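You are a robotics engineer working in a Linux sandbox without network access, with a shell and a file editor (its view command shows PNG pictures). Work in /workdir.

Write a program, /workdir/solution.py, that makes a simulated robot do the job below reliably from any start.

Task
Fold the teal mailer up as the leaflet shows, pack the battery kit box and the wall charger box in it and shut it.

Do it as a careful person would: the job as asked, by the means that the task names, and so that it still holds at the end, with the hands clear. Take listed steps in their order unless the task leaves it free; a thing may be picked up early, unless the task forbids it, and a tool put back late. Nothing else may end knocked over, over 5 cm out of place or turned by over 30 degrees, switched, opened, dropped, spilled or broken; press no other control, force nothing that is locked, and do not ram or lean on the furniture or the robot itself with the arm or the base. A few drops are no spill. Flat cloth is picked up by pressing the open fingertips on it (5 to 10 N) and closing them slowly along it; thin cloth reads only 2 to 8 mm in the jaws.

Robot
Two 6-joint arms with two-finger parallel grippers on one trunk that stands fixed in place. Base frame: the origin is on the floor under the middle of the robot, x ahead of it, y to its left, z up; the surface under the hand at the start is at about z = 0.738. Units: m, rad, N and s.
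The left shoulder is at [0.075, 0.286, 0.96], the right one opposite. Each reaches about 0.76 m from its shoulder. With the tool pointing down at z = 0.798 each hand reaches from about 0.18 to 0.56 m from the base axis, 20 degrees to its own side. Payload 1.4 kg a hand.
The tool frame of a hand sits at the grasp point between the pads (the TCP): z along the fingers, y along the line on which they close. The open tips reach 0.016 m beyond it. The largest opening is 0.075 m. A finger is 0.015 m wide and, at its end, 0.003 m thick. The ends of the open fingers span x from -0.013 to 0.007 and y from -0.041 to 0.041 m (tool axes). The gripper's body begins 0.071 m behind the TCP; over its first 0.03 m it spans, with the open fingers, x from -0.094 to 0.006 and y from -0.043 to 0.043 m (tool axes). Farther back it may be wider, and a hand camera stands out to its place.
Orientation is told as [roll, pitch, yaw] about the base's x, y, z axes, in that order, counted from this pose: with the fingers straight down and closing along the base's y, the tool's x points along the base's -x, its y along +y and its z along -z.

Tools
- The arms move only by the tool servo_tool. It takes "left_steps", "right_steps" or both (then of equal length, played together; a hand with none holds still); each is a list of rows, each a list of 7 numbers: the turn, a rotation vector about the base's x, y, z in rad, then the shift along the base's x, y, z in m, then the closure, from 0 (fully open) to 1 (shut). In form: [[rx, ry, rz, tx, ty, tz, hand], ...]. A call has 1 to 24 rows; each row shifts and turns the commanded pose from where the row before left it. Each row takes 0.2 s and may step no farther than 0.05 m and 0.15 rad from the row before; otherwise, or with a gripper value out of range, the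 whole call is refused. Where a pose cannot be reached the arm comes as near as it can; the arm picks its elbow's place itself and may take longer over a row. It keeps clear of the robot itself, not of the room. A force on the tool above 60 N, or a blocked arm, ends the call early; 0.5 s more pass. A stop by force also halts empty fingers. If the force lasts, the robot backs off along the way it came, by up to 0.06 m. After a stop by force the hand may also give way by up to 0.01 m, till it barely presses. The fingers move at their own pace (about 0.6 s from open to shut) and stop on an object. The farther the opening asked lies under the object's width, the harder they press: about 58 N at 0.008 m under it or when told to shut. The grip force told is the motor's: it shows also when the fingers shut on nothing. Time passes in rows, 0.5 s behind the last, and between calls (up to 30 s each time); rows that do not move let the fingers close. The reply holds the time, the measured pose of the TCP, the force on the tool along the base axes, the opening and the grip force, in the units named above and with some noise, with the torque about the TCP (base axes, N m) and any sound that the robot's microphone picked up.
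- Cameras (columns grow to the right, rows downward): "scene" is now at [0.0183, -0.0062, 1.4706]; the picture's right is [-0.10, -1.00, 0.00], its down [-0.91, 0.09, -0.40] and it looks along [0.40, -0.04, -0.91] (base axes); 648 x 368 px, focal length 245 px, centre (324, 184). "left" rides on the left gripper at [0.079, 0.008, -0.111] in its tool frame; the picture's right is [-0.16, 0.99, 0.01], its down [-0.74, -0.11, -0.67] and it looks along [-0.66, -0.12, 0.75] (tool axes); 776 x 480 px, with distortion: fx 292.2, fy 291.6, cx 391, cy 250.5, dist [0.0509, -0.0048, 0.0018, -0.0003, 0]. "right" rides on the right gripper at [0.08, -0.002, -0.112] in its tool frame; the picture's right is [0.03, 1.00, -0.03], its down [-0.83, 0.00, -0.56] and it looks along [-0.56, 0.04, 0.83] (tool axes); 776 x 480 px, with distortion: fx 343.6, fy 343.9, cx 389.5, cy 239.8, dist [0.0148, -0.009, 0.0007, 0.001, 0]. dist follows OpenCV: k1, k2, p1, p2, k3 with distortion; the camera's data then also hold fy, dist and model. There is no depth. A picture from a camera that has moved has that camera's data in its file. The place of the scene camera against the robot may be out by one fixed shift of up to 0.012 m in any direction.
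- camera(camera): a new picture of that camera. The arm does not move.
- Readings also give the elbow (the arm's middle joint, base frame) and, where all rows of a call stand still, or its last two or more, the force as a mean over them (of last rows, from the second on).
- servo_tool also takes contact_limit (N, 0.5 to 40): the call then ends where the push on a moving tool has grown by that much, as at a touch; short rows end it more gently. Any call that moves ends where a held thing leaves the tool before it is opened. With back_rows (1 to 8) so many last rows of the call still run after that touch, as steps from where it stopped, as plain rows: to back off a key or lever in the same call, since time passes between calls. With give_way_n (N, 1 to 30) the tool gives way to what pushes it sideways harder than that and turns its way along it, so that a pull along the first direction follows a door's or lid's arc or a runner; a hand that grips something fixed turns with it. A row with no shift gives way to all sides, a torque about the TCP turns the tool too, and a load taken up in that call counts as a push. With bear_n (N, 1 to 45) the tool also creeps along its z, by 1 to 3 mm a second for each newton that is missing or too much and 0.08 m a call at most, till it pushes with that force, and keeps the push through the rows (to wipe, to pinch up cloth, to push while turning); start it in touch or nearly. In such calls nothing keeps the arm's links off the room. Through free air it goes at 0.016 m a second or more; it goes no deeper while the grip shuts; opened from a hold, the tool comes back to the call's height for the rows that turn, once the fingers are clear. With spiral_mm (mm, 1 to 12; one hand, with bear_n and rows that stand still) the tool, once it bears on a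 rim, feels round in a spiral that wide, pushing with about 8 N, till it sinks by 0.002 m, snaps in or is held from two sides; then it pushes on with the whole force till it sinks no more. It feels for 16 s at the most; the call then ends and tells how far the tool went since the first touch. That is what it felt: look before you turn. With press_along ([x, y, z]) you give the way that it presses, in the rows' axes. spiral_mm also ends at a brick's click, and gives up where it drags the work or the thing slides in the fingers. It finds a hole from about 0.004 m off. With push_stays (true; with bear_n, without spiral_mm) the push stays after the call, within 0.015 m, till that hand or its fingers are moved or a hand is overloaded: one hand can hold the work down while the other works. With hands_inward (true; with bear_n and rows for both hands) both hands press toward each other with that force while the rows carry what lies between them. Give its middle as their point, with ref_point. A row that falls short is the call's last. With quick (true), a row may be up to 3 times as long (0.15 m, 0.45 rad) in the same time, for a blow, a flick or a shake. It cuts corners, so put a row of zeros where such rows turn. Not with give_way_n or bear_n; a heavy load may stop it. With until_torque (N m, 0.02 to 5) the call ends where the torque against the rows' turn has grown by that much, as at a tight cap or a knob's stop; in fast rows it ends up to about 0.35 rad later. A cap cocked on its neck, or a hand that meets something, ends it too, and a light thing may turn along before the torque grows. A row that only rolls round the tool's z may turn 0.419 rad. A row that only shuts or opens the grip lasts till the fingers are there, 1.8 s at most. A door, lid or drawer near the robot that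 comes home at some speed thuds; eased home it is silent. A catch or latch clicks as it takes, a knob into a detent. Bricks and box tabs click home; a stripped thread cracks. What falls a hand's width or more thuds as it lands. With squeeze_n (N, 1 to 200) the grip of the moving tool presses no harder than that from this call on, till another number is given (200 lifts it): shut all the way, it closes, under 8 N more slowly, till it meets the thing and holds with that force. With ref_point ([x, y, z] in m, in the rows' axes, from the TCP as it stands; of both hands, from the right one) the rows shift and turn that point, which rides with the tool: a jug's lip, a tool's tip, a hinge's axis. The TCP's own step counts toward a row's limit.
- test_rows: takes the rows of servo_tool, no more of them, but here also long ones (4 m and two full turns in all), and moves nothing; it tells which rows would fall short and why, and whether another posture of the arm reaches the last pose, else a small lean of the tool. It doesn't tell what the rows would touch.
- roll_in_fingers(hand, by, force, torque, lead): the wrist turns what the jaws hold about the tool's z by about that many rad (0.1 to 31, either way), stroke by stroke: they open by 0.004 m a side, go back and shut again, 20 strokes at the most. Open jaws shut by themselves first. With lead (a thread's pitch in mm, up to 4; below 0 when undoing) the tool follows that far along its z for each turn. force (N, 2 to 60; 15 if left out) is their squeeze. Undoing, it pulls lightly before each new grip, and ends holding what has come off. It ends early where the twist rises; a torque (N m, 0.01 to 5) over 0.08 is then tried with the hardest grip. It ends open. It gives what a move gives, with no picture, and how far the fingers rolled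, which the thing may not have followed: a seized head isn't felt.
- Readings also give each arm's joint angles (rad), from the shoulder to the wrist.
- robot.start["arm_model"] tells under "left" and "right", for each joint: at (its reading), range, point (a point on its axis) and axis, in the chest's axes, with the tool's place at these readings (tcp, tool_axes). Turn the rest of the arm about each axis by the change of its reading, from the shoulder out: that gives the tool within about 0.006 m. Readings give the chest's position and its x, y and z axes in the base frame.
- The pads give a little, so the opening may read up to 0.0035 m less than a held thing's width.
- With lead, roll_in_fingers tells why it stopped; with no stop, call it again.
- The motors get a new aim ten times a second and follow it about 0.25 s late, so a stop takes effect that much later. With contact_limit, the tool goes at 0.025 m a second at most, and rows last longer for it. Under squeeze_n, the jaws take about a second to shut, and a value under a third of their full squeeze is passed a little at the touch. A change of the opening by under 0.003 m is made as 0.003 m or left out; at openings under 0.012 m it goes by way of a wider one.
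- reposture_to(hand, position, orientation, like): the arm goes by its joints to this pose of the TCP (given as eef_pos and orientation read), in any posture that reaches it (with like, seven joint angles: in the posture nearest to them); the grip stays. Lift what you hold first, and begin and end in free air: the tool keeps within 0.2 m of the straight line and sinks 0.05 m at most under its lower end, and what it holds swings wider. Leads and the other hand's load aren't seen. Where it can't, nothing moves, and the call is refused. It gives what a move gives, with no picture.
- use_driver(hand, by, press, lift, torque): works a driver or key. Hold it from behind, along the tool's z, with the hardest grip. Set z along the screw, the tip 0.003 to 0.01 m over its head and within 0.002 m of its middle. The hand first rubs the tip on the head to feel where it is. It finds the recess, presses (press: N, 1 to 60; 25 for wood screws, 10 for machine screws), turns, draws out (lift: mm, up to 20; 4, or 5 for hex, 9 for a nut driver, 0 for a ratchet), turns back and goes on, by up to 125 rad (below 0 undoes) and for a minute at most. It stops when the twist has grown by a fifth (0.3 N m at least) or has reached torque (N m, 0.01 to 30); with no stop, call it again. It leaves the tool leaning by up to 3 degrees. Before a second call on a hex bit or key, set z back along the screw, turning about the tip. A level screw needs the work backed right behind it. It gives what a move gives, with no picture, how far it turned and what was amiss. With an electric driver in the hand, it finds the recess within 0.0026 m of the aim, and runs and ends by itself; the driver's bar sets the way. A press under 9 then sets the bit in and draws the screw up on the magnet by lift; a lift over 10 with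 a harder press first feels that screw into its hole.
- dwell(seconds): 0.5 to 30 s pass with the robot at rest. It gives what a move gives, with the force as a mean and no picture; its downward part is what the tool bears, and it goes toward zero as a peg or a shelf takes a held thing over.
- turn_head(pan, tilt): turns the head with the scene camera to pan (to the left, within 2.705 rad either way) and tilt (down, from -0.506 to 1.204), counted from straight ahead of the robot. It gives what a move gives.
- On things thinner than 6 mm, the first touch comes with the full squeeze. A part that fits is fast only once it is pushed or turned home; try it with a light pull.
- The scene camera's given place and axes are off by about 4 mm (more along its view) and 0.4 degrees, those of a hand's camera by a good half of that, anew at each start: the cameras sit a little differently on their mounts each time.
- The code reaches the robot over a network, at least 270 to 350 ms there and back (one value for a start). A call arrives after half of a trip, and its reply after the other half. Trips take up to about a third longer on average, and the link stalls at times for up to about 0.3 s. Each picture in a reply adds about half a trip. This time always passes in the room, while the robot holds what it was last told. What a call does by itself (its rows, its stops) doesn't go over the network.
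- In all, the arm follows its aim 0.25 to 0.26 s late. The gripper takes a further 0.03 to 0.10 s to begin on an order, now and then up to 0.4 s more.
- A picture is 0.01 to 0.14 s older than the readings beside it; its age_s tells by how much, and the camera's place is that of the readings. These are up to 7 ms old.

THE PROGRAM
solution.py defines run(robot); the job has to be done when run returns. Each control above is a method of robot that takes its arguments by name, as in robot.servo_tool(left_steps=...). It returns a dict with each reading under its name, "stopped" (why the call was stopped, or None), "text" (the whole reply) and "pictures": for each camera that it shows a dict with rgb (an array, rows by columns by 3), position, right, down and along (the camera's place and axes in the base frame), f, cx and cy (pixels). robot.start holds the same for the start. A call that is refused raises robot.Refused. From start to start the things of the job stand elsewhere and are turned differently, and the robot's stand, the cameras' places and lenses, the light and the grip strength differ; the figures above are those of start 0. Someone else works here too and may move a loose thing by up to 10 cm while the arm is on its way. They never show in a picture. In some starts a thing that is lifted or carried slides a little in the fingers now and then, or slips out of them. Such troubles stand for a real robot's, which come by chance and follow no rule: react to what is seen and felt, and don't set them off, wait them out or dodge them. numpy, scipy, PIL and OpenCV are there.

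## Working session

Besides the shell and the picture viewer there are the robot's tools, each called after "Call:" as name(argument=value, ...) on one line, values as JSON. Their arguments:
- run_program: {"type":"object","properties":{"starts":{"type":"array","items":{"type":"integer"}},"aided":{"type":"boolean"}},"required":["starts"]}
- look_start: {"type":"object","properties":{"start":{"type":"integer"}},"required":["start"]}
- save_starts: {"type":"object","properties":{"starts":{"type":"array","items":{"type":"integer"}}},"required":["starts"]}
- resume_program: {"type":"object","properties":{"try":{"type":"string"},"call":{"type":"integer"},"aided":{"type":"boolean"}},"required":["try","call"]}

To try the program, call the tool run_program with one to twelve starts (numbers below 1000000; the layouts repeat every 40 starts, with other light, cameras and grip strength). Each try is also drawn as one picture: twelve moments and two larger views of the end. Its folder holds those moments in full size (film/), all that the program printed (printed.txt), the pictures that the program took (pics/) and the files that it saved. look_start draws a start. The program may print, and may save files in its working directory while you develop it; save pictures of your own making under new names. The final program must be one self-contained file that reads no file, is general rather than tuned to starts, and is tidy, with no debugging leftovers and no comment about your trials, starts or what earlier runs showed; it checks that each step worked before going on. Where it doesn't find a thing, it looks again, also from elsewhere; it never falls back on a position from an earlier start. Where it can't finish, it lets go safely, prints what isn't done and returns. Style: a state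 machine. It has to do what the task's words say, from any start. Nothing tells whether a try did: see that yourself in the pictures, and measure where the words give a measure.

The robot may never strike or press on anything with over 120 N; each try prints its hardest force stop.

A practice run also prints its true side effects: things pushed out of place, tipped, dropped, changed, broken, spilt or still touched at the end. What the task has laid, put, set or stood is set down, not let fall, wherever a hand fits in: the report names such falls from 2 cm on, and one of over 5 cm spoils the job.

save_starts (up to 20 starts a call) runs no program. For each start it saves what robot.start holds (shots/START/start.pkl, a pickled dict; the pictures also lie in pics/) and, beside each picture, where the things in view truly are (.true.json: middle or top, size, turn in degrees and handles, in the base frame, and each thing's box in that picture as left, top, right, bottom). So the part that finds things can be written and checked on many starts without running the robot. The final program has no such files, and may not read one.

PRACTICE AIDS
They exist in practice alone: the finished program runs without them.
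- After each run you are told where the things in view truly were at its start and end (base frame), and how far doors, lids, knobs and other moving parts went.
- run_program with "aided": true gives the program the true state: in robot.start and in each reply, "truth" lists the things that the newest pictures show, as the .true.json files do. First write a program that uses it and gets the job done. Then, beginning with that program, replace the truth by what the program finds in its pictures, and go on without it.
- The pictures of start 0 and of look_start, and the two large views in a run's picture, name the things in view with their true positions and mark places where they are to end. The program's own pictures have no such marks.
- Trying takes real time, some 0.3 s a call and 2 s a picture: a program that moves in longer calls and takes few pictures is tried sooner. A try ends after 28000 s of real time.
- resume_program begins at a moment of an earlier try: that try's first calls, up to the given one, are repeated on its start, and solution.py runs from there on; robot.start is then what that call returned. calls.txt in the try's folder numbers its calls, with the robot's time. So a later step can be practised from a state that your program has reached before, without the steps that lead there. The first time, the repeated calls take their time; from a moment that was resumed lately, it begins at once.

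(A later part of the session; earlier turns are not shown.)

```bash
cd /workdir && wc -l src/*.py && cat src/h_folds.py
```

```text
    95 src/a_math.py
   272 src/b_arm.py
    76 src/c_vision.py
   148 src/d_blank.py
   223 src/e_rig.py
   150 src/f_track.py
    72 src/f_ucarton.py
    60 src/f_vtable.py
   180 src/g_plan.py
   421 src/h_folds.py
   121 src/i_room.py
   543 src/m_job.py
   106 src/z_dev.py
  2467 total


# ---------------------------------------------------------------- motions of one hand
# Each is told for the right hand, in the mailer's axes, in mm, degrees and N, and is mirrored for the left.

SPRING_BACK = (10, 55, 95, 138, 180), (0, 20, 46, 75, 105)


def kept(angle):
    """The angle that a fresh crease springs back to."""
    return np.interp(angle, *SPRING_BACK)


def bend_for(angle):
    return np.interp(angle, *SPRING_BACK[::-1])


def tips_at(m, hand, point, heading, tilt, roll, offset=0.0):
    mirror = -SIDE[hand]
    return pose(point, m.level @ attitude(mirror * heading, tilt, mirror * roll)) @ pose([0, mirror * offset * MM, 0])


def against(m, panel, face, tips, opening=0.0, also=(), finger=0):
    """The pose shifted along a panel's normal until the fingers just touch its inner (1) or outer (-1) face."""
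    balls = fingers(opening)
    balls = carry(tips, balls[balls[:, 1] * finger >= 0])
    beyond, height = (a[[NAMES.index(name) for name in (panel, *also)]] for a in m.locate(balls[:, :3]))
    depth = (balls[:, 3] + HALF_CARD - face * height - 3 * beyond).max()
    return pose(m.vector(panel, 0, 0, face * depth)) @ tips


def astride(m, hand, first, second, tilt, **changes):
    """A stop with each fingertip on the outside of a panel; first and second give the panel and the spot on it."""
    a, b = (m.point(panel, x, SIDE[hand] * y, -1.5) for panel, x, y in (first, second))
    x, y, z = m.level.T @ (a - b) * [1, -SIDE[hand], 1] / MM
    opening = np.sqrt(x * x + y * y + z * z)
    tips = tips_at(m, hand, (a + b) / 2, np.arctan2(-x, y) / DEG, tilt, np.arcsin(z / opening) / DEG)
    for panel, finger in ((first[0], -SIDE[hand]), (second[0], SIDE[hand])) * 2:
        tips = against(m, panel, -1, tips, opening, finger=finger)
    return replace(Stop(tips, opening, mailer=m, touch=(first[0], second[0]), speed=0.05), **changes)


def look_at(m, target, distance, heading, pick, hand):
    """Point the hand's camera at a point, so that it shows beyond the fingertips. The heading is the robot's."""
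    turn = attitude(-SIDE[hand] * pick(heading, 30), pick(20, 15))
    eye = target - pick(distance, 80) * MM * (turn @ rotv(-pick(20, 5) * DEG * EY) @ EZ)
    return [Stop(pose(eye, turn) @ pose([-0.08, 0, 0.127]), mailer=m)]


def watch(m, pick, hand):
    return look_at(m, m.point("base", 30, 0, 40), 400, 80, pick, hand)


SURVEY = ((0.39, 0.06, 0.19, 40, 0), (0.32, 0.21, 0.10, 55, 15), (0.51, 0.21, 0.11, 100, -10), (0.49, 0.06, 0.13, 10, 20),
          (0.41, -0.04, 0.10, 95, -20), (0.32, -0.01, 0.10, 45, 0), (0.38, 0.10, 0.09, -20, 0), (0.38, 0.35, 0.15, 80, 0))


def survey(m, x, y, z, heading, roll, pick, hand):
    """One of the poses, spread over the working space, from which the hand's camera sees much of the flat blank."""
    point = x, np.clip(m.place[1, 3], -0.15, 0.15) + SIDE[hand] * pick(y, 0.04), m.place[2, 3] + z
    return [Stop(pose(point, attitude(-SIDE[hand] * pick(heading, 20), pick(8, 35), -SIDE[hand] * pick(roll, 15))), mailer=m)]


def hold_down(m, hand, panel, x, y, turn, opening=0.0, force=18.0):
    """Press a panel onto the table; a base that is tipped up is led down."""
    def stop(now):
        tips = tips_at(m, hand, now.point(panel, x, SIDE[hand] * y), *turn)
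        return Stop(against(now, panel, 1, tips, opening), opening, mailer=now, touch=(panel, "table"), speed=0.05)

    tilts = [m.tilt] if panel == "back" else np.linspace(0, m.tilt, int(1.8 + m.tilt / 15))[::-1]
    down = [stop(m.lying(tilt)) for tilt in tilts]
    return [down[0].shifted(0.035 * EZ), *down, replace(down[-1], force=-force * EZ)]


def hold_back(m, pick, hand):
    return hold_down(m.tipped(0), hand, "back", pick(95, 8), pick(45, 40), (pick(45, 50), pick(15, 25), 0), 60, 22)


def hold_back_far(m, pick, hand, swing):
    swung = m.tipped(swing + 10).bent({"front": 8})
    return hold_down(swung, hand, "back", pick(106, 8), pick(75, 25), (pick(90, 40), pick(-15, 35), pick(5, 25)), force=28)


def hold_base(m, pick, hand):
    return hold_down(m, hand, "base", pick(5, 20), pick(0, 60), (pick(60, 60), pick(25, 20), pick(-20, 25)))


def flatten_base(m, pick, hand, swing):
    return hold_down(m.tipped(kept(swing)), hand, "base", pick(10, 20), pick(30, 40), (pick(90, 60), pick(35, 13), pick(0, 20)))


def hold_base_rear(m, pick, hand):
    return hold_down(m, hand, "base", pick(32, 15), pick(78, 20), (pick(75, 50), pick(36, 12), pick(-10, 20)))


def hold_inside(m, pick, hand):
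    return hold_down(m, hand, "base", pick(-12, 25), pick(35, 30), (pick(45, 60), pick(26, 20), pick(12, 30)))


def hold_side(m, pick, hand):
    return hold_down(m, hand, hand + " inner", pick(0, 15), pick(200, 10), (pick(85, 30), pick(35, 12), 0), WIDE, 28)


def hold_outer(m, pick, hand):
    return hold_down(m, hand, hand + " outer", pick(0, 45), pick(135, 22), (pick(40, 120), pick(15, 35), pick(0, 35)), force=7)


def drag(hold, way, pick, hand):
    """Together with the other hand: slide the mailer through a list of its poses."""
    *down, held = hold(way[0], pick, hand)
    moves = [now.place @ inv(way[0].place) for now in way]
    spots = [apply(move, held.pose[:3, 3]) for move in moves]
    pulls = [held.force - 0.45 * held.force[2] * unit(b - a) for a, b in zip(spots, spots[1:])]
    return [*down[:2], down[-1], held,
            *(replace(held, pose=move @ held.pose, mailer=now, force=pull) for move, now, pull in zip(moves[1:], way[1:], pulls)),
            *(replace(stop, pose=moves[-1] @ stop.pose, mailer=way[-1]) for stop in (held, down[-1], *down[1::-1]))]


def lift_edge(bend, panel, edge, hinge, turn, offset, goal, pick, hand, leeway=25):
    """Press one pad against the edge of a lying panel and lift it by friction, so that its crease keeps an angle."""
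    m = bend(0)
    heading, tilt, roll = turn[0], pick(turn[1], 20), turn[2]
    along = pick(0, leeway) * PANELS[panel].axis[:2]
    axle = m.point("base", *(hinge + along), -1)
    out = unit(m.point(panel, *(edge + along), -1) - axle)
    radius = np.linalg.norm(np.subtract(edge, hinge))

    def stop(angle, beyond, opening=30.0, inward=0.0, upward=0.0, stays=None):
        ray, lift = (np.cos(a * DEG) * out + np.sin(a * DEG) * EZ for a in (angle, angle + 90))
        tips = tips_at(m, hand, axle + (radius + beyond) * MM * ray, heading, tilt, roll, offset * 15)
        return Stop(tips, opening, upward * lift - inward * ray, bend(stays or angle), (panel, "table"), speed=0.05)

    rest = kept(goal - 3)
    return [stop(0, -2, 46).shifted(0.025 * EZ), stop(0, -2, 46).shifted(0.006 * EZ, exact=True), stop(0, -2, 46), stop(0, -2, 46, 0, -1), stop(0, -2, 36, 0, -1),
            stop(0, -3, 36, 9, -5), replace(stop(0, -3, 30, 9, -5), pause=2),
            *(stop(angle, -3, 30, 10, 2) for angle in np.linspace(900 / radius, goal, 4)),
            stop((goal + rest) / 2, -2, 30, 5), stop(rest, -1, 30, 2), stop(rest, 20)]


def tip_base(m, pick, hand):
    """Lift the front edge, so that the base turns about the back wall's crease and stays off the table."""
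    y = SIDE[hand] * 45
    return lift_edge(m.tipped, "front", (-135.5, y), (66.4, y), (90, 10, -10), -1, 32,
                     pick, hand)


def raise_front(m, pick, hand, swing):
    """With one finger under the front edge, swing the base up; once it is pressed flat again, bring the wall up."""
    y, tilt, steep, roll = SIDE[hand] * pick(60, 35), pick(22, 25), pick(-36, 16), pick(-38, 10)
    flat = m.lying().bent({"back": kept(swing)})

    def stop(now, x, force, lean, sunk=0.0, opening=WIDE, **changes):
        point = now.point("front", x, y, -1.5)
        point[2] = max(point[2] - sunk, flat.place[2, 3] + 0.003)
        tips = tips_at(m, hand, point, 90, tilt, lean, -opening / 2)
        return replace(Stop(tips, opening, now.vector("front", 0, 0, force), now, ("front", "table"), speed=0.06), **changes)

    def tipped(angle, x, force=0.0, **changes):
        high = angle > 45
        return stop(m.tipped(angle).bent({"front": m.angles["front"] + 8 * high}), x, force, np.interp(angle, [12, 30], [steep, roll]),
                    0.012 * (not high), 40 if high else WIDE, held=False, **changes)

    def raised(angle, x, force=0.0, **changes):
        return stop(flat.bent({"front": angle}), x, force, np.interp(angle, [30, 80], [roll, -20]), **changes)

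    start, sprung = m.angles["back"], flat.bent({"front": 50})
    return [tipped(start, -147).shifted(0.035 * EZ), tipped(start, -145, exact=True), tipped(start, -130),
            tipped(max(start, 12), -122, 2), tipped(max(start, 30), -118, 3), tipped(50, -116, 3), tipped(25 + swing / 2, -115, 3),
            tipped(swing, -114, 3), tipped(25 + swing / 2, -114), tipped(50, -114), tipped(34, -116), tipped(16, -114),
            raised(35, -120, 5), raised(60, -120, 5), raised(90, -118, 4),
            raised(60, -120), raised(38, -124, mailer=sprung), raised(36, -154, mailer=sprung)]


def push_over(m, crease, panel, knots, goal, moment, hand, leave, flex={}, rest=None):
    """Lead a panel round a crease to the goal with shut fingers, and let it spring back.

    Each knot gives an angle, the spot on the panel and the hand's turn there. The hand comes and goes by the
    shift leave, in the panel's axes. Other creases flex meanwhile by the angles given."""
    start = m.angles[crease]
    rest = rest or max(start, kept(goal))
    angles, *columns = np.array(knots, float).T

    def stop(angle, load=0.0):
        now = m.bent({crease: angle} | {name: m.angles[name] + by(angle) * load for name, by in flex.items()})
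        x, y, *turn = (np.interp(angle, angles, column) for column in columns)
        y *= SIDE[hand]
        tips = against(now, panel, -1, tips_at(m, hand, now.point(panel, x, y), *turn),
                       also=[name for name in flex if PANELS[name].parent == panel])
        lever = (np.r_[x, y, 0] * MM - PANELS[crease].crease) @ PANELS[crease].out
        return Stop(tips, 0, now.vector(panel, 0, 0, load * moment / lever), now, (panel, *flex))

    def off(at):
        near = at.shifted(at.mailer.vector(panel, 0, 0, -0.008))
        return [near, near.shifted(at.mailer.vector(panel, leave[0], SIDE[hand] * leave[1], 0) * MM, touch=())]

    there = [stop(angle, np.interp(angle, [start, bend_for(start) + 1, bend_for(start) + 12], [0, 0.4, 1]))
             for angle in (*np.linspace(start, goal - 8, 6), goal)]
    there[-1].exact = True
    back = [stop(angle) for angle in np.linspace(goal, rest - 8, 4)[1:]]
    away = off(back[-1])
    away[-1].mailer = m.bent({crease: rest})
    return off(there[0])[::-1] + there + back + away


def crease_front(m, pick, hand, goal=155):
    y, heading, tilt = pick(-35, 12), pick(90, 30), pick(20, 20)
    knots = (45, -120, y, heading, tilt, pick(-23, 20)), (150, -114, y, heading, tilt, pick(-20, 15))
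    return push_over(m, "front", "front", knots, goal, 0.28, hand, (-35, 0))


def stand_front(m, pick, hand):
    spot = -118, pick(-20, 30), pick(90, 30), pick(20, 20), pick(-22, 20)
    return push_over(m, "front", "front", [(0, *spot)], 95, 0.08, hand, (-35, 0), rest=87)


def raise_back(m, pick, hand):
    knots = ((20, pick(203, 20), pick(134, 5), pick(3, 30), pick(22, 25), pick(62, 12)),
             (80, pick(182, 10), pick(116, 12), pick(10, 30), pick(8, 25), pick(68, 15)))
    return push_over(m, "back", hand + " wing", knots, 100, 0.35, hand, (0, 60),
                     {"lid": lambda a: 6, hand + " wing": lambda a: 6})


def crease_back(m, pick, hand, goal=155):
    knots = ((44, pick(190, 20), pick(122, 10), pick(10, 30), pick(12, 25), pick(65, 12)),
             (95, pick(152, 6), pick(88, 6), pick(22, 30), pick(0, 25), pick(60, 20)),
             (150, pick(148, 6), pick(86, 6), pick(15, 40), pick(0, 25), pick(35, 25)))
    return push_over(m, "back", "lid", knots, goal, 0.34, hand, (0, 80),
                     {"lid": lambda a: 3, hand + " wing": lambda a: 0, hand + " back ear": lambda a: 0})


def stand_back(m, pick, hand):
    spot = pick(195, 25), pick(125, 12), pick(12, 30), pick(10, 25), pick(62, 20)
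    return push_over(m, "back", hand + " wing", [(0, *spot)], 93, 0.1, hand, (0, 60),
                     {"lid": lambda a: 2, hand + " wing": lambda a: 2}, 87)


def twist_front_ear(m, pick, hand, goal=158):
    """Take the ear from above and turn it in; the hand keeps the limp wall in place."""
    ear, tilt, first = hand + " front ear", pick(0, 15), max(m.angles[hand + " front ear"], pick(15, 15))

    def stop(angle, opening, wall=84.0, facing=None, **changes):
        now = m.bent({ear: angle, "front": wall})
        turn = rotv((wall - 90) * DEG * EY) @ attitude(SIDE[hand] * (90 - (facing or angle)), tilt)
        tips = pose(now.point(ear, -111, SIDE[hand] * 146), m.level @ turn)
        return Stop(tips, opening, mailer=now, touch=(ear, "front"), **changes)

    around, sprung = stop(m.angles[ear], 40, m.angles["front"], first), stop(92, 36)
    return [around.shifted(0.035 * EZ, exact=True), around, replace(around, opening=0, pause=2),
            *(stop(angle, 0) for angle in np.linspace(first, goal, 7)[:-1]), stop(goal, 0, pause=4),
            stop(125, 0), stop(92, 0), sprung, sprung.shifted(0.035 * EZ, mailer=m.bent({ear: kept(goal)}))]


def crease_back_ear(m, pick, hand, goal=155):
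    knots = ((0, pick(83, 3), 148, pick(3, 50), pick(5, 30), pick(50, 25)),
             (75, pick(83, 3), 145, pick(10, 60), pick(35, 25), pick(28, 35)),
             (150, pick(83, 3), 145, pick(48, 60), pick(35, 25), pick(-15, 35)))
    return push_over(m, hand + " back ear", hand + " back ear", knots, goal, 0.04, hand, (pick(20, 30), 28),
                     {"back": lambda a: np.interp(a, [30, 150], [6, -14])})


def lift_side(m, pick, hand):
    inner, y = hand + " inner", SIDE[hand]
    return lift_edge(lambda a: m.bent({inner: a}), inner, (0, y * 249), (0, y * 184.3), (0, 15, 10), 1, 48, pick, hand, 8)


def side_parts(side):
    return [f"{side} {name}" for name in ("outer", "top", "inner", "front ear", "back ear")]


def latch(m, hand, x, tilt):
    """Squeeze the foot of the doubled wall shut, then press its top down with the palm till the tabs click."""
    def stop(z, opening, force=0.0, **changes):
        tips = tips_at(m, hand, m.point("base", x, SIDE[hand] * 105, z), 0, tilt, 0)
        return Stop(tips, opening, -force * EZ, m, (*side_parts(hand), "base", "table", "front"), side_parts(hand), speed=0.05,
                    at=(0.015, 0, -0.085), **changes)

    return [stop(12, 0, 3, pause=3, ratchet=True), stop(12, 8.5, 3, pause=2),
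            stop(11, 8.5, 42, pause=8), stop(10, 16, 42, pause=6), stop(13, 16), stop(13, 44), stop(95, 44)]


def fold_side(m, pick, hand):
    """Stand the side up with shut fingers; then one finger rolls the inner wall over while the other backs the outer."""
    outer, top, inner = (f"{hand} {name}" for name in ("outer", "top", "inner"))
    side, x, first, last, lean = SIDE[hand], pick(12, 8), pick(18, 25), pick(33, 3), pick(55, 8)
    touch = (outer, top, inner, hand + " front ear", hand + " back ear", "table")

    def shape(up, over):
        return m.bent({outer: up, top: (crest := np.interp(over, [0, 45, 90, 145, 180], [0, 20, 55, 78, 85])), inner: over - crest})

    def pushed(up, over, y, force, opening=0.0, roll=lean, **changes):
        now = shape(up, over)
        tips = tips_at(m, hand, now.point(inner, x, side * y), 0, np.interp(up, [0, 90], [first, last]), roll, -opening / 2)
        tips = against(now, inner, -1, tips, opening)
        tips[2, 3] = max(tips[2, 3], m.place[2, 3] + 0.002)
        return Stop(tips, opening, now.vector(inner, 0, 0, force), now, touch, speed=0.06, **changes)

    def pinched(over, back, front, up=90, **changes):
        now = shape(up, over)
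        a, b = now.point(outer, x, side * back, -1.5), now.point(inner, x, side * front, -1.5)
        tips = tips_at(m, hand, (a + b) / 2, 0, last, np.arcsin(unit(b - a)[2]) / DEG)
        return Stop(tips, np.linalg.norm(b - a) / MM, -3 * EZ, now, touch, speed=0.05, **changes)

    up, over = m.angles[outer], m.angles[top] + m.angles[inner]
    if over > 70:
        around = replace(pinched(over, 140, 225, up), force=(0, 0, 0))
        begin = [around.shifted(-back * around.pose[:3, 2], exact=back == 0.015) for back in (0.05, 0.015, 0)]
        begin.append(pinched(max(over - 10, 95), 138, 227, (up + 90) / 2))
    else:
        before = pushed(up, over, 264, 0)
        before.pose[2, 3] = max(m.place[2, 3] + 0.003, before.pose[2, 3] - 0.03)
        begin = [before.shifted(0.03 * EZ), replace(before, exact=True), pushed(up, over, 241, 0), pushed(up + 6, 28, 233, 0.5),
                 *(pushed(angle, 30, 227, 1.5) for angle in (18, 40, 62) if angle > up + 8), pushed(80, 30, 227, 1.5, 0, 50),
                 pushed(85, 35, 227, 1.5, 62, 50, pause=2), pushed(88, 55, 227, 1.5, 62, 48), pushed(89, 80, 227, 2, 62, 45)]
    return [*begin, pinched(105, 135, 230), pinched(125, 131, 235), pinched(140, 127, 240), pinched(150, 123, 244, pause=1),
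            *latch(shape(90, 180), hand, x, last)]


def hold_wall(m, pick, hand):
    """Pinch the finished side wall and press it onto the table."""
    tips = tips_at(m, hand, m.point("base", pick(-30, 18), SIDE[hand] * 105, pick(42, 10)), 0, pick(25, 25), 0)
    around = Stop(tips, 32, mailer=m, touch=side_parts(hand))
    shut = replace(around, opening=4, clasp=around.touch)
    return [around.shifted(0.05 * EZ), around, shut, replace(shut, force=-12 * EZ)]


def twist(m, hand, panel, spot, upright, turn, states):
    """Pinch a panel at a spot, lead it through the states and let go. The turn is the hand's in the upright state."""
    spot = spot[0], SIDE[hand] * spot[1]
    hold = inv(upright.frames[panel]) @ tips_at(m, hand, upright.point(panel, *spot), *turn)
    shut = [Stop(now.frames[panel] @ hold, 0, mailer=now, touch=(panel,)) for now in map(m.bent, states)]
    around = shut[0].shifted(m.point(panel, *spot) - shut[0].pose[:3, 3], opening=40, mailer=m)
    end = replace(shut[-1], opening=36)
    farthest = max(shut, key=lambda stop: stop.mailer.angles[panel])
    farthest.pause = 4
    return [around.shifted(-0.035 * around.pose[:3, 2], exact=True), around, replace(around, opening=0, pause=2), *shut,
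            end, end.shifted(-0.035 * end.pose[:3, 2])]


def twist_wing(m, pick, hand):
    wing, lid = hand + " wing", pick(3, 8)
    return twist(m, hand, wing, (pick(222, 10), 138), m.bent({wing: 0, "lid": 90 - m.angles["back"]}),
                 (90, pick(50, 20), 0), [{wing: angle, "lid": lid} for angle in (pick(20, 12), 45, 70, 90, 108, 80, 55)])


def twist_flap(m, pick, hand):
    lean = pick(-8, 12)
    states = ((3, pick(22, 10)), (0, 45), (lean / 2, 65), (lean, 85), (lean, 100), (0, 75), (3, 52))
    return twist(m, hand, "flap", (307, pick(42, 35)), m.bent({"flap": 0, "lid": 90 - m.angles["back"]}),
                 (90, pick(25, 35), 0), [{"lid": lid, "flap": flap} for lid, flap in states])


def lead_wings(m, pick, hand):
    """Together with the other hand: press the wings in and bring the lid down till they are between the side walls."""
    wing, inboard, tilts = hand + " wing", pick(62, 12), (pick(15, 30), pick(35, 30))

    def stop(lid, angle, inward=3.0, down=3.0, **changes):
        now = m.bent({"lid": lid, "left wing": angle, "right wing": angle})
        return astride(now, hand, ("flap", 277, inboard), (wing, 233, 130), np.interp(lid, [0, 60], tilts),
                       force=now.vector(wing, 0, 0, inward) - down * EZ, touch=(wing, "flap", "lid"), **changes)

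    lid, away = m.angles["lid"], m.vector("base", 0, SIDE[hand], 1)
    first, last = stop(lid, m.angles[wing], 0, 0), stop(62, 89, 0, 0)
    return [first.shifted(0.025 * away), first.shifted(0.008 * away, exact=True), first, stop(lid + 3, 80, 1.5),
            stop(lid + 8, 102), stop(22, 102), stop(36, 102), stop(50, 100), stop(62, 98), last,
            last.shifted(0.03 * away)]


def hold_rim(m, pick, hand):
    """Press on the top of the side wall, next to the wing."""
    tips = tips_at(m, hand, m.point("base", pick(15, 15), SIDE[hand] * 102.5, 72), pick(0, 30), pick(20, 25), pick(38, 12))
    down = Stop(tips, mailer=m, touch=(*side_parts(hand), hand + " wing", "lid"), speed=0.05)
    return [down.shifted(m.vector("base", 0, SIDE[hand] * 0.025, 0.025)),
            down.shifted(m.vector("base", 0, SIDE[hand] * 0.002, 0.008), exact=True), down, replace(down, force=-16 * EZ)]


def tuck_flap(m, pick, hand):
    """One finger bends the flap in while the other brings the lid down and presses it shut."""
    y, tilt, shut = pick(10, 35), pick(25, 25), 180 - m.angles["back"]

    def stop(above, flap, force=3.0, **changes):
        return astride(m.bent({"lid": shut - above, "flap": flap}), hand, ("flap", 304, y), ("lid", 238, y), tilt,
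                       force=m.vector("base", force, 0, -force), **changes)

    def pressed(above, force=0.0, **changes):
        now = m.bent({"lid": shut - above, "flap": 95})
        tips = tips_at(m, hand, now.point("lid", 238, SIDE[hand] * y, -1.5), 90, tilt, -8 - above, 27)
        return Stop(against(now, "lid", -1, tips, 54, finger=SIDE[hand]), 54, -force * EZ, now, ("lid", "flap", "front"),
                    speed=0.05, **changes)

    above, flap = shut - m.angles["lid"], m.angles["flap"]
    first, last = stop(above, flap, 0), pressed(0)
    return [first.shifted(0.035 * EZ), first.shifted(0.012 * EZ, exact=True), first, stop((above + 40) / 2, 85, 2),
            stop(38, 118, pause=2), stop(28, 118), stop(19, 116), pressed(14, 3), pressed(7, 5),
            pressed(0, 10, pause=3), last, last.shifted(0.04 * EZ)]


def shift_carton(m, goal, height, carton, pick, hand):
    """Go down beside a carton, and later down to its goal from the height given. The hand heads along their x."""
    tilt = pick(15, 40)
    low = max(0.005 + 0.005 * np.sin(abs(tilt) * DEG), carton.size[2] - 0.017)
    hold = pose([0.006 * np.tan(tilt * DEG) - 0.003, 0, low], attitude(0, tilt))
    around = Stop(carton.place @ hold, WIDE, mailer=m, touch=(carton.name, "table"), speed=0.06)
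    there = replace(around, pose=goal @ hold, opening=carton.size[1] / MM + 8, touch=(*CARTONS, *NAMES, "table"))
    return [around.shifted(0.05 * EZ), around.shifted(0.032 * EZ, exact=True), replace(around, exact=True),
            there.shifted(height * EZ), there]



def slide_carton(m, goal, carton, pick, hand):
    """Press both fingertips on a box that lies too far off for a grip, and slide it."""
    away = carton.place[:2, 3] - SHOULDER[hand]
    turn = gap(carton.place, goal)[1][2]
    heading = pick((np.arctan2(away[1], away[0]) - 0.2 * turn - carton.heading) / DEG, 40)
    hold = pose([0, 0, carton.size[2] + 0.002], attitude(heading, pick(30, 35)))

    def stop(u, force=(0, 0, 0)):
        return Stop(blend(carton.place, goal, u) @ hold, 34, force, m, (carton.name, "table"), speed=0.05)

    pull = 1.5 * unit(goal[:3, 3] - carton.place[:3, 3]) - 6 * EZ
    return [stop(0).shifted(0.04 * EZ), stop(0).shifted(0.01 * EZ, exact=True), stop(0), stop(0, -6 * EZ),
            *(stop(u, pull) for u in (0.15, 0.5, 1)), stop(1), stop(1).shifted(0.04 * EZ)]
```

```bash
cd /workdir && cat src/m_job.py
```

```text
# ---------------------------------------------------------------- looking and handling

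TABLE_ABOUT = 0.738


class Moved(Trouble):
    """A thing no longer lies where it was seen."""


def doubts(m, changed=()):
    """How far the mailer may be off from what is known of it."""
    fast = [name for side in HANDS if m.latched(side) for name in (*side_parts(side), "front", "back")]
    creases = [12 if name in changed else 1.5 if name in fast else 6 if m.angles[name] > 6 else 2 for name in NAMES[1:]]
    return spread(0.008, 0.05, creases, tilt=0.1 if 3 < m.angles["back"] < 35 else 0.002)


def track_mailer(views, states):
    """Fit the mailer to pictures after a step that was to lead it through these states, and may have stopped short."""
    changed = [name for name in NAMES[1:] if np.ptp([state.angles[name] for state in states]) > 4]

    def best(guesses, *others):
        return max([*others, *(Sighting(views, guess, doubts(guess, changed)) for guess in guesses)], key=lambda s: s.score)

    def differ(a, b):
        return np.abs(a.stack - b.stack)[:, :3, :3].max() > 0.25 or np.abs(a.place - b.place)[:3, 3].max() > 0.015

    guesses = []
    for state in states[::-1]:
        rocked = [state.lying(), state.lying(state.angles["back"])] if 3 < state.angles["back"] < 70 else [state]
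        guesses += [guess for guess in rocked if all(differ(guess, other) for other in guesses)]
    seen = best(guesses)
    if seen.share() < 0.5:
        seen = best([search_mailer(views[-1], guess) for guess in {states[0], states[-1]}], seen)
    for crease in NAMES[1:]:
        if min(seen.share(name, unseen=crease not in changed) for name in NAMES if crease in (name, PANELS[name].parent)) < 0.4:
            angle = seen.best_angle(crease)
            if abs(angle - seen.mailer.angles[crease]) > 7:
                seen = best([seen.mailer.bent({crease: angle})], seen)
    return best([seen.mailer])


def parts(paths, first, last):
    return {path.hand: path.stops[first:last] for path in paths}


class Worker:
    """Keeps track of the mailer and the boxes, and carries motions out."""

    def __init__(self, robot):
        self.rig = Rig(robot)
        self.arms = self.rig.arms
        self.planner = Planner(self.arms)
        self.things = self.planner.things
        self.mailer = None
        self.table = None
        self.calibrated_at = None
        self.handling = None
        self.passed = []

    @property
    def cartons(self):
        return [self.things[name] for name in CARTONS if name in self.things]

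    def plan(self, *choices, limit=0.016, tries=4):
        """Paths for the choice of motions that fits the room best."""
        fits = []
        for scatter in (0, 0.5, 0.7, 0.7)[:tries]:
            for motions in choices:
                fits.append(self.planner.fit(motions, scatter))
            paths, lack, _ = min(fits, key=lambda fit: fit[2])
            if lack < 0.004:
                break
        if lack > limit:
            raise Trouble("there is no room for a motion")
        return paths

    def travel(self, goals, openings=None):
        """Bring the arms to these joint angles and openings, one after the other."""
        openings = dict.fromkeys(HANDS, 0.0) | (openings or {})

        def go(hand, q):
            arm = self.arms[hand]
            if np.allclose(q, arm.goal_q, atol=1e-3) and arm.opening == openings[hand]:
                return True
            room = self.planner.lacks(self.planner.bodies(hand, arm.goal_q, openings[hand]), self.mailer).max() < 0.002
            for opening in dict.fromkeys([openings[hand]] * int(room) + [arm.opening]):
                route = self.planner.route(hand, q, opening, self.mailer)
                if route:
                    self.rig.open_to(hand, opening)
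                    self.rig.swing({hand: route})
                    self.rig.open_to(hand, openings[hand])
                    return True
            return False

        waiting = [hand for hand, q in goals.items() if not go(hand, q)]
        if waiting and (waiting[1:] or len(goals) == 1) and not np.any(self.arms[OTHER[waiting[0]]].push):
            go(OTHER[waiting[0]], self.arms[OTHER[waiting[0]]].rest)
        if not all(go(hand, goals[hand]) for hand in waiting):
            raise Trouble("an arm finds no free way")

    def approach(self, paths):
        self.travel({path.hand: path.joints[0] for path in paths}, {path.hand: path.stops[0].opening for path in paths})

    def follow(self, path, first=1, last=None, holder=None):
        """Go along a part of a path; the holding hand braces against the push."""
        stops = path.stops[first:last]
        cuts = [0] + [k + 1 for k, stop in enumerate(stops[:-1]) if stop.exact or stop.ratchet] + [len(stops)]
        for a, b in zip(cuts, cuts[1:]):
            moves, end = {path.hand: stops[a:b]}, stops[b - 1]
            if holder:
                held = holder.stops[-1]
                moves[holder.hand] = [replace(held, force=held.force - np.multiply(stop.force, [0.5, 0.5, 0]))
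                                      for stop in stops[a:b]]
            self.passed += [stop.mailer for stop in stops[a:b]]
            self.rig.move(moves)
            if end.ratchet:
                self.rig.ratchet(path.hand, end)
            elif end.exact and np.any(end.force):
                self.rig.press_on(path.hand)
            elif end.exact:
                self.rig.settle([path.hand])

    def let_go(self, holder):
        self.rig.move({holder.hand: holder.stops[-2::-1]})

    def withdraw(self):
        """Let go and draw each hand back along its fingers, as far as there is room."""
        hands = sorted(HANDS, key=lambda hand: np.linalg.norm(self.arms[hand].push))
        self.rig.relax()
        for hand in hands:
            arm = self.arms[hand]
            for back in (0.09, 0.06, 0.03) if arm.tip[2, 3] < self.planner.table + 0.25 else ():
                stop = Stop(pose(0.1 * back * EZ) @ arm.goal @ pose(-back * EZ), arm.opening)
                q, miss = arm.solve(stop.pose, arm.goal_q)
                bodies = self.planner.bodies(hand, q, arm.opening)
                if max(miss - 0.01, 0.015 - deck_gap(bodies[1]), self.planner.lack_between(bodies, self.planner.bodies(OTHER[hand]))) < 0.005:
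                    self.rig.move({hand: [stop]})
                    break

    def find_blank(self):
        """Find the flat blank from the head; the level that it lies on tells how the head's camera sits."""
        for pan in (0.1, 0.5, -0.3):
            self.rig.call("turn_head", pan=pan, tilt=1.05)
            view = self.rig.look("scene")
            view.cov = np.diag(np.repeat([0.002, 0.007], 3) ** 2)
            seen = Sighting([view], search_mailer(view, Mailer(pose([0.4, 0.1, TABLE_ABOUT]))), spread(0.01, 0.05, 0.1, 0.01))
            seen = Sighting([view], seen.mailer.lying(), spread(0.005, 0.02, 0.1, 0.01))
            if seen.share() > 0.55:
                self.rig.scene_fix = self.rig.scene_fix @ inv(view.pose) @ seen.cameras[0]
                view.pose = seen.cameras[0]
                self.mailer = Mailer(seen.mailer.lying().place)
                self.planner.table = self.mailer.place[2, 3] - HALF_CARD
                return view
        raise Trouble("the flat mailer is not to be seen")

    def calibrate(self):
        """Learn each arm's errors from how the flat blank looks in its camera."""
        for hand, arm in self.arms.items():
            for figures in SURVEY:
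                paths, lack, _ = self.planner.fit({hand: partial(survey, self.mailer, *figures)})
                if lack > 0.005:
                    continue
                self.approach(paths)
                seen = Sighting([self.rig.look(hand)], self.mailer, spread(1e-5, 1e-5, 0.01, 1e-5, 1e-5))
                if seen.counts[0] > 50 and seen.share() > 0.55:
                    arm.calibrate(seen.cameras[0], seen.cov[-6:, -6:])
            self.travel({hand: arm.rest})
            if len(arm.sightings) < 4:
                raise Trouble("a hand's camera does not find the mailer")
        self.calibrated_at = self.mailer.place

    def spot_cartons(self, views, within=0.16):
        """Note where the boxes lie, if so near to where they were; gives the names of those that no view shows."""
        missing = []
        for name in CARTONS:
            known = self.things.get(name)
            found = [(misfit, carton) for view in views for misfit, carton in search_carton(view, name, self.mailer, self.planner.table)
                     if not known or np.linalg.norm(gap(known.place, carton.place)[0]) < within]
            if found:
                self.things[name] = min(found, key=lambda pair: pair[0])[1]
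            else:
                missing.append(name)
        return missing

    def seek(self, name):
        """Look for a box with the hands' cameras, first where it was last seen."""
        spots = [self.things[name].place[:2, 3]] if name in self.things else []
        for x, y in spots + [(x, y) for y in (-0.15, -0.4, 0.1, 0.4) for x in (0.35, 0.55)]:
            hand = "right" if y < 0.15 else "left"
            with suppress(Trouble):
                self.approach(self.plan({hand: partial(look_at, self.mailer, np.array([x, y, self.planner.table]), 330, 70)}))
                if name not in self.spot_cartons([self.rig.look("scene"), self.rig.look(hand)], 0.6):
                    self.handling = None
                    return
        raise Trouble(f"the {name} is not to be found")

    def see(self):
        """See how the mailer and the boxes are now."""
        views = [self.rig.look(name) for name in (*HANDS, "scene")]
        seen = track_mailer(views, [*self.passed, self.mailer])
        if seen.share() < 0.35:
            raise Trouble("the mailer does not look as it should")
        m = seen.mailer.lying(seen.mailer.tilt * (seen.mailer.tilt > 2))
        self.mailer = Mailer(pose((self.planner.table + HALF_CARD - m.hinge[2]) * EZ) @ m.place, m.angles)
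        self.spot_cartons(views[::-1])

    def observe(self, expected=None):
        """Step back and look."""
        self.passed.insert(0, self.mailer)
        self.mailer = expected or self.mailer
        self.approach(self.plan({hand: partial(watch, self.mailer) for hand in HANDS}, limit=0.05))
        for hand in HANDS:
            self.rig.fix_aim(hand)
        self.see()
        self.passed = []

    def check_stayed(self):
        """Make sure that nobody has moved the mailer while the arms were on their way."""
        seen = Sighting([self.rig.look("scene")], self.mailer, doubts(self.mailer))
        shift, turn = gap(self.mailer.place, seen.mailer.place)
        if len(seen.fits) > 25 and (seen.share() < 0.35 or np.linalg.norm(shift) > 0.005 or abs(turn[2]) > 0.04):
            raise Moved("the mailer has been moved")

    def begin(self, *choices):
        paths = self.plan(*choices)
        self.approach(paths[::-1])
        self.check_stayed()
        return paths

    def pairs(self, motion, hold, hands=HANDS):
        return [{hand: partial(motion, self.mailer.lying()), OTHER[hand]: partial(hold, self.mailer)} for hand in hands]

    def fold(self, motion, hold, hands=HANDS):
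        """One of these hands makes the motion while the other holds the mailer."""
        work, holder = self.plan(*self.pairs(motion, hold, hands))
        self.approach([holder])
        self.check_stayed()
        self.follow(holder)
        self.mailer = holder.stops[-1].mailer
        self.approach([work])
        self.follow(work, holder=holder)
        self.let_go(holder)
        self.observe(work.stops[-1].mailer)

    def start_walls(self):
        """Bend the back wall's crease by swinging the base up, and the front wall's by pressing the base down again."""
        m = self.mailer.tipped(self.mailer.angles["back"])
        hands = sorted(HANDS, key=lambda hand: -m.point("front", -135, SIDE[hand] * 50)[0] + 0.005 * SIDE[hand])
        for swing, hand in product((86, 78, 70, 60), hands):
            (holder,), lack, _ = self.planner.fit({OTHER[hand]: partial(hold_back_far, m, swing=swing)})
            if lack < 0.003:
                break
        self.approach([holder])
        self.check_stayed()
        self.follow(holder)
        self.mailer = m
        work, flattener = self.plan(*self.pairs(partial(raise_front, swing=swing), partial(flatten_base, swing=swing), [hand]))
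        self.approach([work])
        swung = sum(not stop.held for stop in work.stops)
        self.follow(work, last=swung)
        self.let_go(holder)
        self.mailer = flattener.stops[0].mailer
        self.approach([flattener])
        self.follow(flattener)
        self.follow(work, swung, holder=flattener)
        self.let_go(flattener)
        self.observe(work.stops[-1].mailer)

    def slide_mailer(self, spot):
        m = self.mailer.lying()
        way = sliding_way(m, self.table, spot)
        holds = {hand: hold_wall if m.latched(hand) else hold_outer if m.angles[hand + " outer"] < 20 else hold_inside
                 for hand in HANDS}
        paths = self.begin({hand: partial(drag, hold, way) for hand, hold in holds.items()})
        self.passed += way
        self.rig.move(parts(paths, 1, 4))
        self.rig.slide(parts(paths, 4, -4))
        self.rig.move(parts(paths, -4, None))
        self.observe(way[-1])

    def reach_carton(self, hand, name, motion):
        """Bring the hand over a box and look at it from there; gives the path for where the box truly lies."""
        for _ in range(3):
            guess = self.things[name]
            path, = self.plan({hand: motion(guess)}, tries=1)
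            self.approach([path])
            found, misfit = fit_carton(self.rig.look(hand), guess, self.mailer)
            if misfit > 0.3:
                break
            self.things[name] = found = found.facing(guess.heading)
            if np.linalg.norm((spot_of(found) - spot_of(guess))[:2]) < 0.012 and np.cos(found.heading - guess.heading) > 0.98:
                return self.plan({hand: motion(found)}, tries=1)[0]
        raise Moved(f"the {name} has been moved")

    def grips(self, hand, carton, goals, height):
        """The box, turned the way that the hand takes it, and the first of the goals that it can be carried to."""
        away = carton.place[:2, 3] - SHOULDER[hand]
        ends = [end for end in map(carton.facing, (carton.heading, carton.heading + np.pi)) if end.place[:2, 0] @ unit(away) > -0.3]
        for goal in goals:
            for end in ends:
                if self.planner.fit({hand: partial(shift_carton, self.mailer, goal, height, end)})[1] < 0.005:
                    return end, goal
        return None

    def carry(self, name, goals_for, height):
        """Carry a box to the first that suits of a hand's goals; a box that can't be gripped is slid nearer first."""
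        self.handling, carton = name, self.things[name]
        hands = sorted(HANDS, key=lambda hand: np.linalg.norm(carton.place[:2, 3] - SHOULDER[hand]) + 0.1 * SIDE[hand])
        for hand in hands:
            self.travel({OTHER[hand]: self.arms[OTHER[hand]].rest})
            if stretch(hand, spot_of(carton)[None])[0] < 0.1 and (grip := self.grips(hand, carton, goals_for(hand), height)):
                self.things[name], goal = grip
                self.move_carton(hand, name, goal, height)
                break
            if stretch(hand, spot_of(carton)[None])[0] > 0 or hand == hands[-1]:
                others = taken(self.mailer, [other for other in self.cartons if other.name != name])
                goal = nearer_spot(carton, hand, self.table, others)
                self.follow(self.reach_carton(hand, name, lambda carton: partial(slide_carton, self.mailer, goal, carton)))
                self.things[name] = replace(carton, place=goal)
                break
        self.seek(name)

    def move_carton(self, hand, name, goal, height):
        rig, arm = self.rig, self.arms[hand]
        path = self.reach_carton(hand, name, lambda carton: partial(shift_carton, self.mailer, goal, height, carton))
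        over, _, around, above, there = path.stops
        self.follow(path, last=3)
        rig.open_to(hand, 0, squeeze_n=12)
        carton = self.things[name]
        if abs(arm.width - carton.size[1]) > 0.008:
            raise Trouble(f"the fingers have missed the {name}")
        arm.cargo = replace(self.things.pop(name), place=inv(around.pose) @ carton.place)
        try:
            rig.move({hand: [replace(over, opening=0)]})
            self.travel({hand: path.joints[3]})
            rig.settle([hand])
            self.check_stayed()
        except Trouble:
            if arm.width > 0.02:
                self.travel({hand: path.joints[0]})
                self.set_down(hand, around, over)
            raise
        else:
            self.set_down(hand, there, above)
        finally:
            if arm.cargo:
                self.things[name], arm.cargo = replace(carton, place=pose([*arm.tip[:2, 3], self.table.z])), None

    def set_down(self, hand, there, above):
        rig, arm = self.rig, self.arms[hand]
        rig.move({hand: [there.shifted(0.012 * EZ, opening=0, exact=False)]})
        rig.settle([hand])
        rig.move({hand: [there.shifted(-0.001 * EZ, opening=0, speed=0.03)]})
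        carton, arm.cargo = arm.cargo, None
        self.things[carton.name] = replace(carton, place=there.pose @ carton.place)
        rig.open_to(hand, there.opening, squeeze_n=200)
        rig.move({hand: [above]})


# ---------------------------------------------------------------- the job

class Stuck(Exception):
    """A step has been tried too often."""


class Job(Worker):
    """A state machine. Each state checks its step against what was last seen and names the next state;
    after anything is done to the mailer, the checks begin again from the first."""

    def __init__(self, robot):
        super().__init__(robot)
        self.tries = Counter()
        self.state = "survey"

    def count(self, step, most=4):
        self.tries[step] += 1
        if self.tries[step] > most:
            raise Stuck(f"{step} did not work")

    def attempt(self, motion, hold, side=None):
        self.count(f"{side or ''} {motion.__name__}".strip().replace("_", " "))
        self.fold(motion, hold, [side] if side else HANDS)
        return "clear"

    def packed(self, carton):
        corners = apply(inv(self.mailer.place), carton.points(FLANKS))
        return bool((np.abs(corners[..., :2]) < [0.071, 0.107]).all())

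    def survey(self):
        self.count("finding the things")
        self.rig.swing({hand: [arm.rest] for hand, arm in self.arms.items()})
        view = self.find_blank()
        missing = self.spot_cartons([view])
        self.calibrate()
        for name in missing:
            self.seek(name)
        self.table = self.things["surroundings"] = Table(view, self.mailer, self.cartons)
        return "clear"

    def clear(self):
        """Put the boxes out of the way of the folding."""
        if all(map(self.mailer.latched, HANDS)):
            return "place"
        zone = working_zone(self.mailer, self.table)
        for carton in sorted(self.cartons, key=lambda carton: carton.place[0, 3]):
            others = taken(self.mailer, [other for other in self.cartons if other is not carton])
            spots = partial(parking_spots, carton, table=self.table, zone=zone, others=others)
            now, best = crowding(carton, [spot_of(carton), spot_of(replace(carton, place=spots("right")[0]))], zone)
            step = f"moving the {carton.name} aside"
            if now > best + (0.04 if self.tries[step] else 0.005) and self.tries[step] < 6:
                self.count(step, 6)
                self.carry(carton.name, spots, 0.035)
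                return "clear"
        return "place"

    def place(self):
        """Slide the mailer to where both hands can work on it."""
        m = self.mailer.lying()
        spot = best_spot(m, self.table)
        now, best = awkwardness(m, self.table, np.array([spot_of(m), spot]))
        if now > best + 2 and np.linalg.norm((spot - spot_of(m)) * [1, 0.6, 0.15]) > 0.008 and self.tries["sliding the mailer"] < 8:
            self.count("sliding the mailer", 8)
            self.slide_mailer(spot)
            return "clear"
        if max(m.angles.values()) < 4 and np.linalg.norm(gap(self.calibrated_at, m.place)[0]) > 0.08:
            self.travel({hand: arm.rest for hand, arm in self.arms.items()})
            self.mailer = Mailer(m.place)
            self.calibrate()
        return "walls"

    def walls(self):
        angles = self.mailer.angles
        if angles["back"] < 3.5:
            return self.attempt(tip_base, hold_back)
        if angles["front"] < 25 or angles["back"] < 16:
            self.count("raising the front wall")
            self.start_walls()
            # A lid that has not come up was caught under the leaflet's edge.
            self.table.margin += 0.012 * (self.mailer.angles["back"] < 16)
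            return "clear"
        if angles["back"] < 35:
            return self.attempt(raise_back, hold_base)
        if angles["back"] < 70:
            return self.attempt(crease_back, hold_side)
        if angles["front"] < 70:
            return self.attempt(crease_front, hold_base_rear)
        return "ears"

    def ears(self):
        for side in HANDS:
            for ear, motion in ((" back ear", crease_back_ear), (" front ear", twist_front_ear)):
                if self.mailer.angles[side + ear] < 66 and self.mailer.angles[side + " outer"] < 20:
                    return self.attempt(motion, hold_side, side)
        return "sides"

    def sides(self):
        m = self.mailer
        if not any(map(m.latched, HANDS)):
            if m.angles["back"] < 82:
                return self.attempt(stand_back, hold_side)
            if m.angles["front"] < 81:
                return self.attempt(stand_front, hold_side)
        for side in HANDS:
            if sum(m.angles[name] for name in side_parts(side)[:3]) < 5:
                return self.attempt(lift_side, hold_inside, side)
            if not m.latched(side):
                return self.attempt(fold_side, hold_inside, side)
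        return "pack"

    def pack(self):
        for carton, y in zip(self.cartons, (0.033, -0.038)):
            if not self.packed(carton):
                self.count(f"packing the {carton.name}", 6)
                self.carry(carton.name, lambda hand: [self.mailer.place @ pose([0.002, y, HALF_CARD])], 0.09)
                return "clear"
        return "flaps"

    def flaps(self):
        angles = self.mailer.angles
        if angles["lid"] < 25:
            for side in HANDS:
                if angles[side + " wing"] < 38:
                    return self.attempt(twist_wing, hold_wall, side)
            if angles["flap"] < 36:
                return self.attempt(twist_flap, hold_wall)
        return "shut"

    def shut(self):
        m = self.mailer
        if m.angles["lid"] < 28:
            self.count("leading the wings in")
            paths = self.begin({hand: partial(lead_wings, m) for hand in HANDS})
            self.passed += [stop.mailer for stop in paths[0].stops]
            self.rig.move(parts(paths, 1, 2))
            self.rig.settle(HANDS)
            self.rig.move(parts(paths, 2, None))
            self.observe(paths[0].stops[-1].mailer.bent({"lid": 45}))
            return "clear"
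        if m.angles["back"] + m.angles["lid"] < 176:
            return self.attempt(tuck_flap, hold_rim)
        return "finish"

    def recover(self):
        """Let go, step back and look again."""
        self.count("recovering", 16)
        self.withdraw()
        if not self.table:
            return "survey"
        with suppress(Trouble):
            self.see()
        self.observe()
        if self.handling:
            self.seek(self.handling)
        return "clear"

    def finish(self):
        self.travel({hand: arm.rest for hand, arm in self.arms.items()})
        return "done"

    def give_up(self):
        with suppress(Trouble):
            self.withdraw()
            if self.mailer:
                self.finish()
        return "done"

    def step(self):
        try:
            self.state = getattr(self, self.state)()
        except Stuck as why:
            print(f"Not done: {why}, so the mailer is not folded, packed and shut.")
            self.state = "give_up"
        except Trouble as why:
            print(f"In state {self.state}: {why}")
            self.state = "recover"


def run(robot):
    job = Job(robot)
    while job.state != "done":
        job.step()
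```

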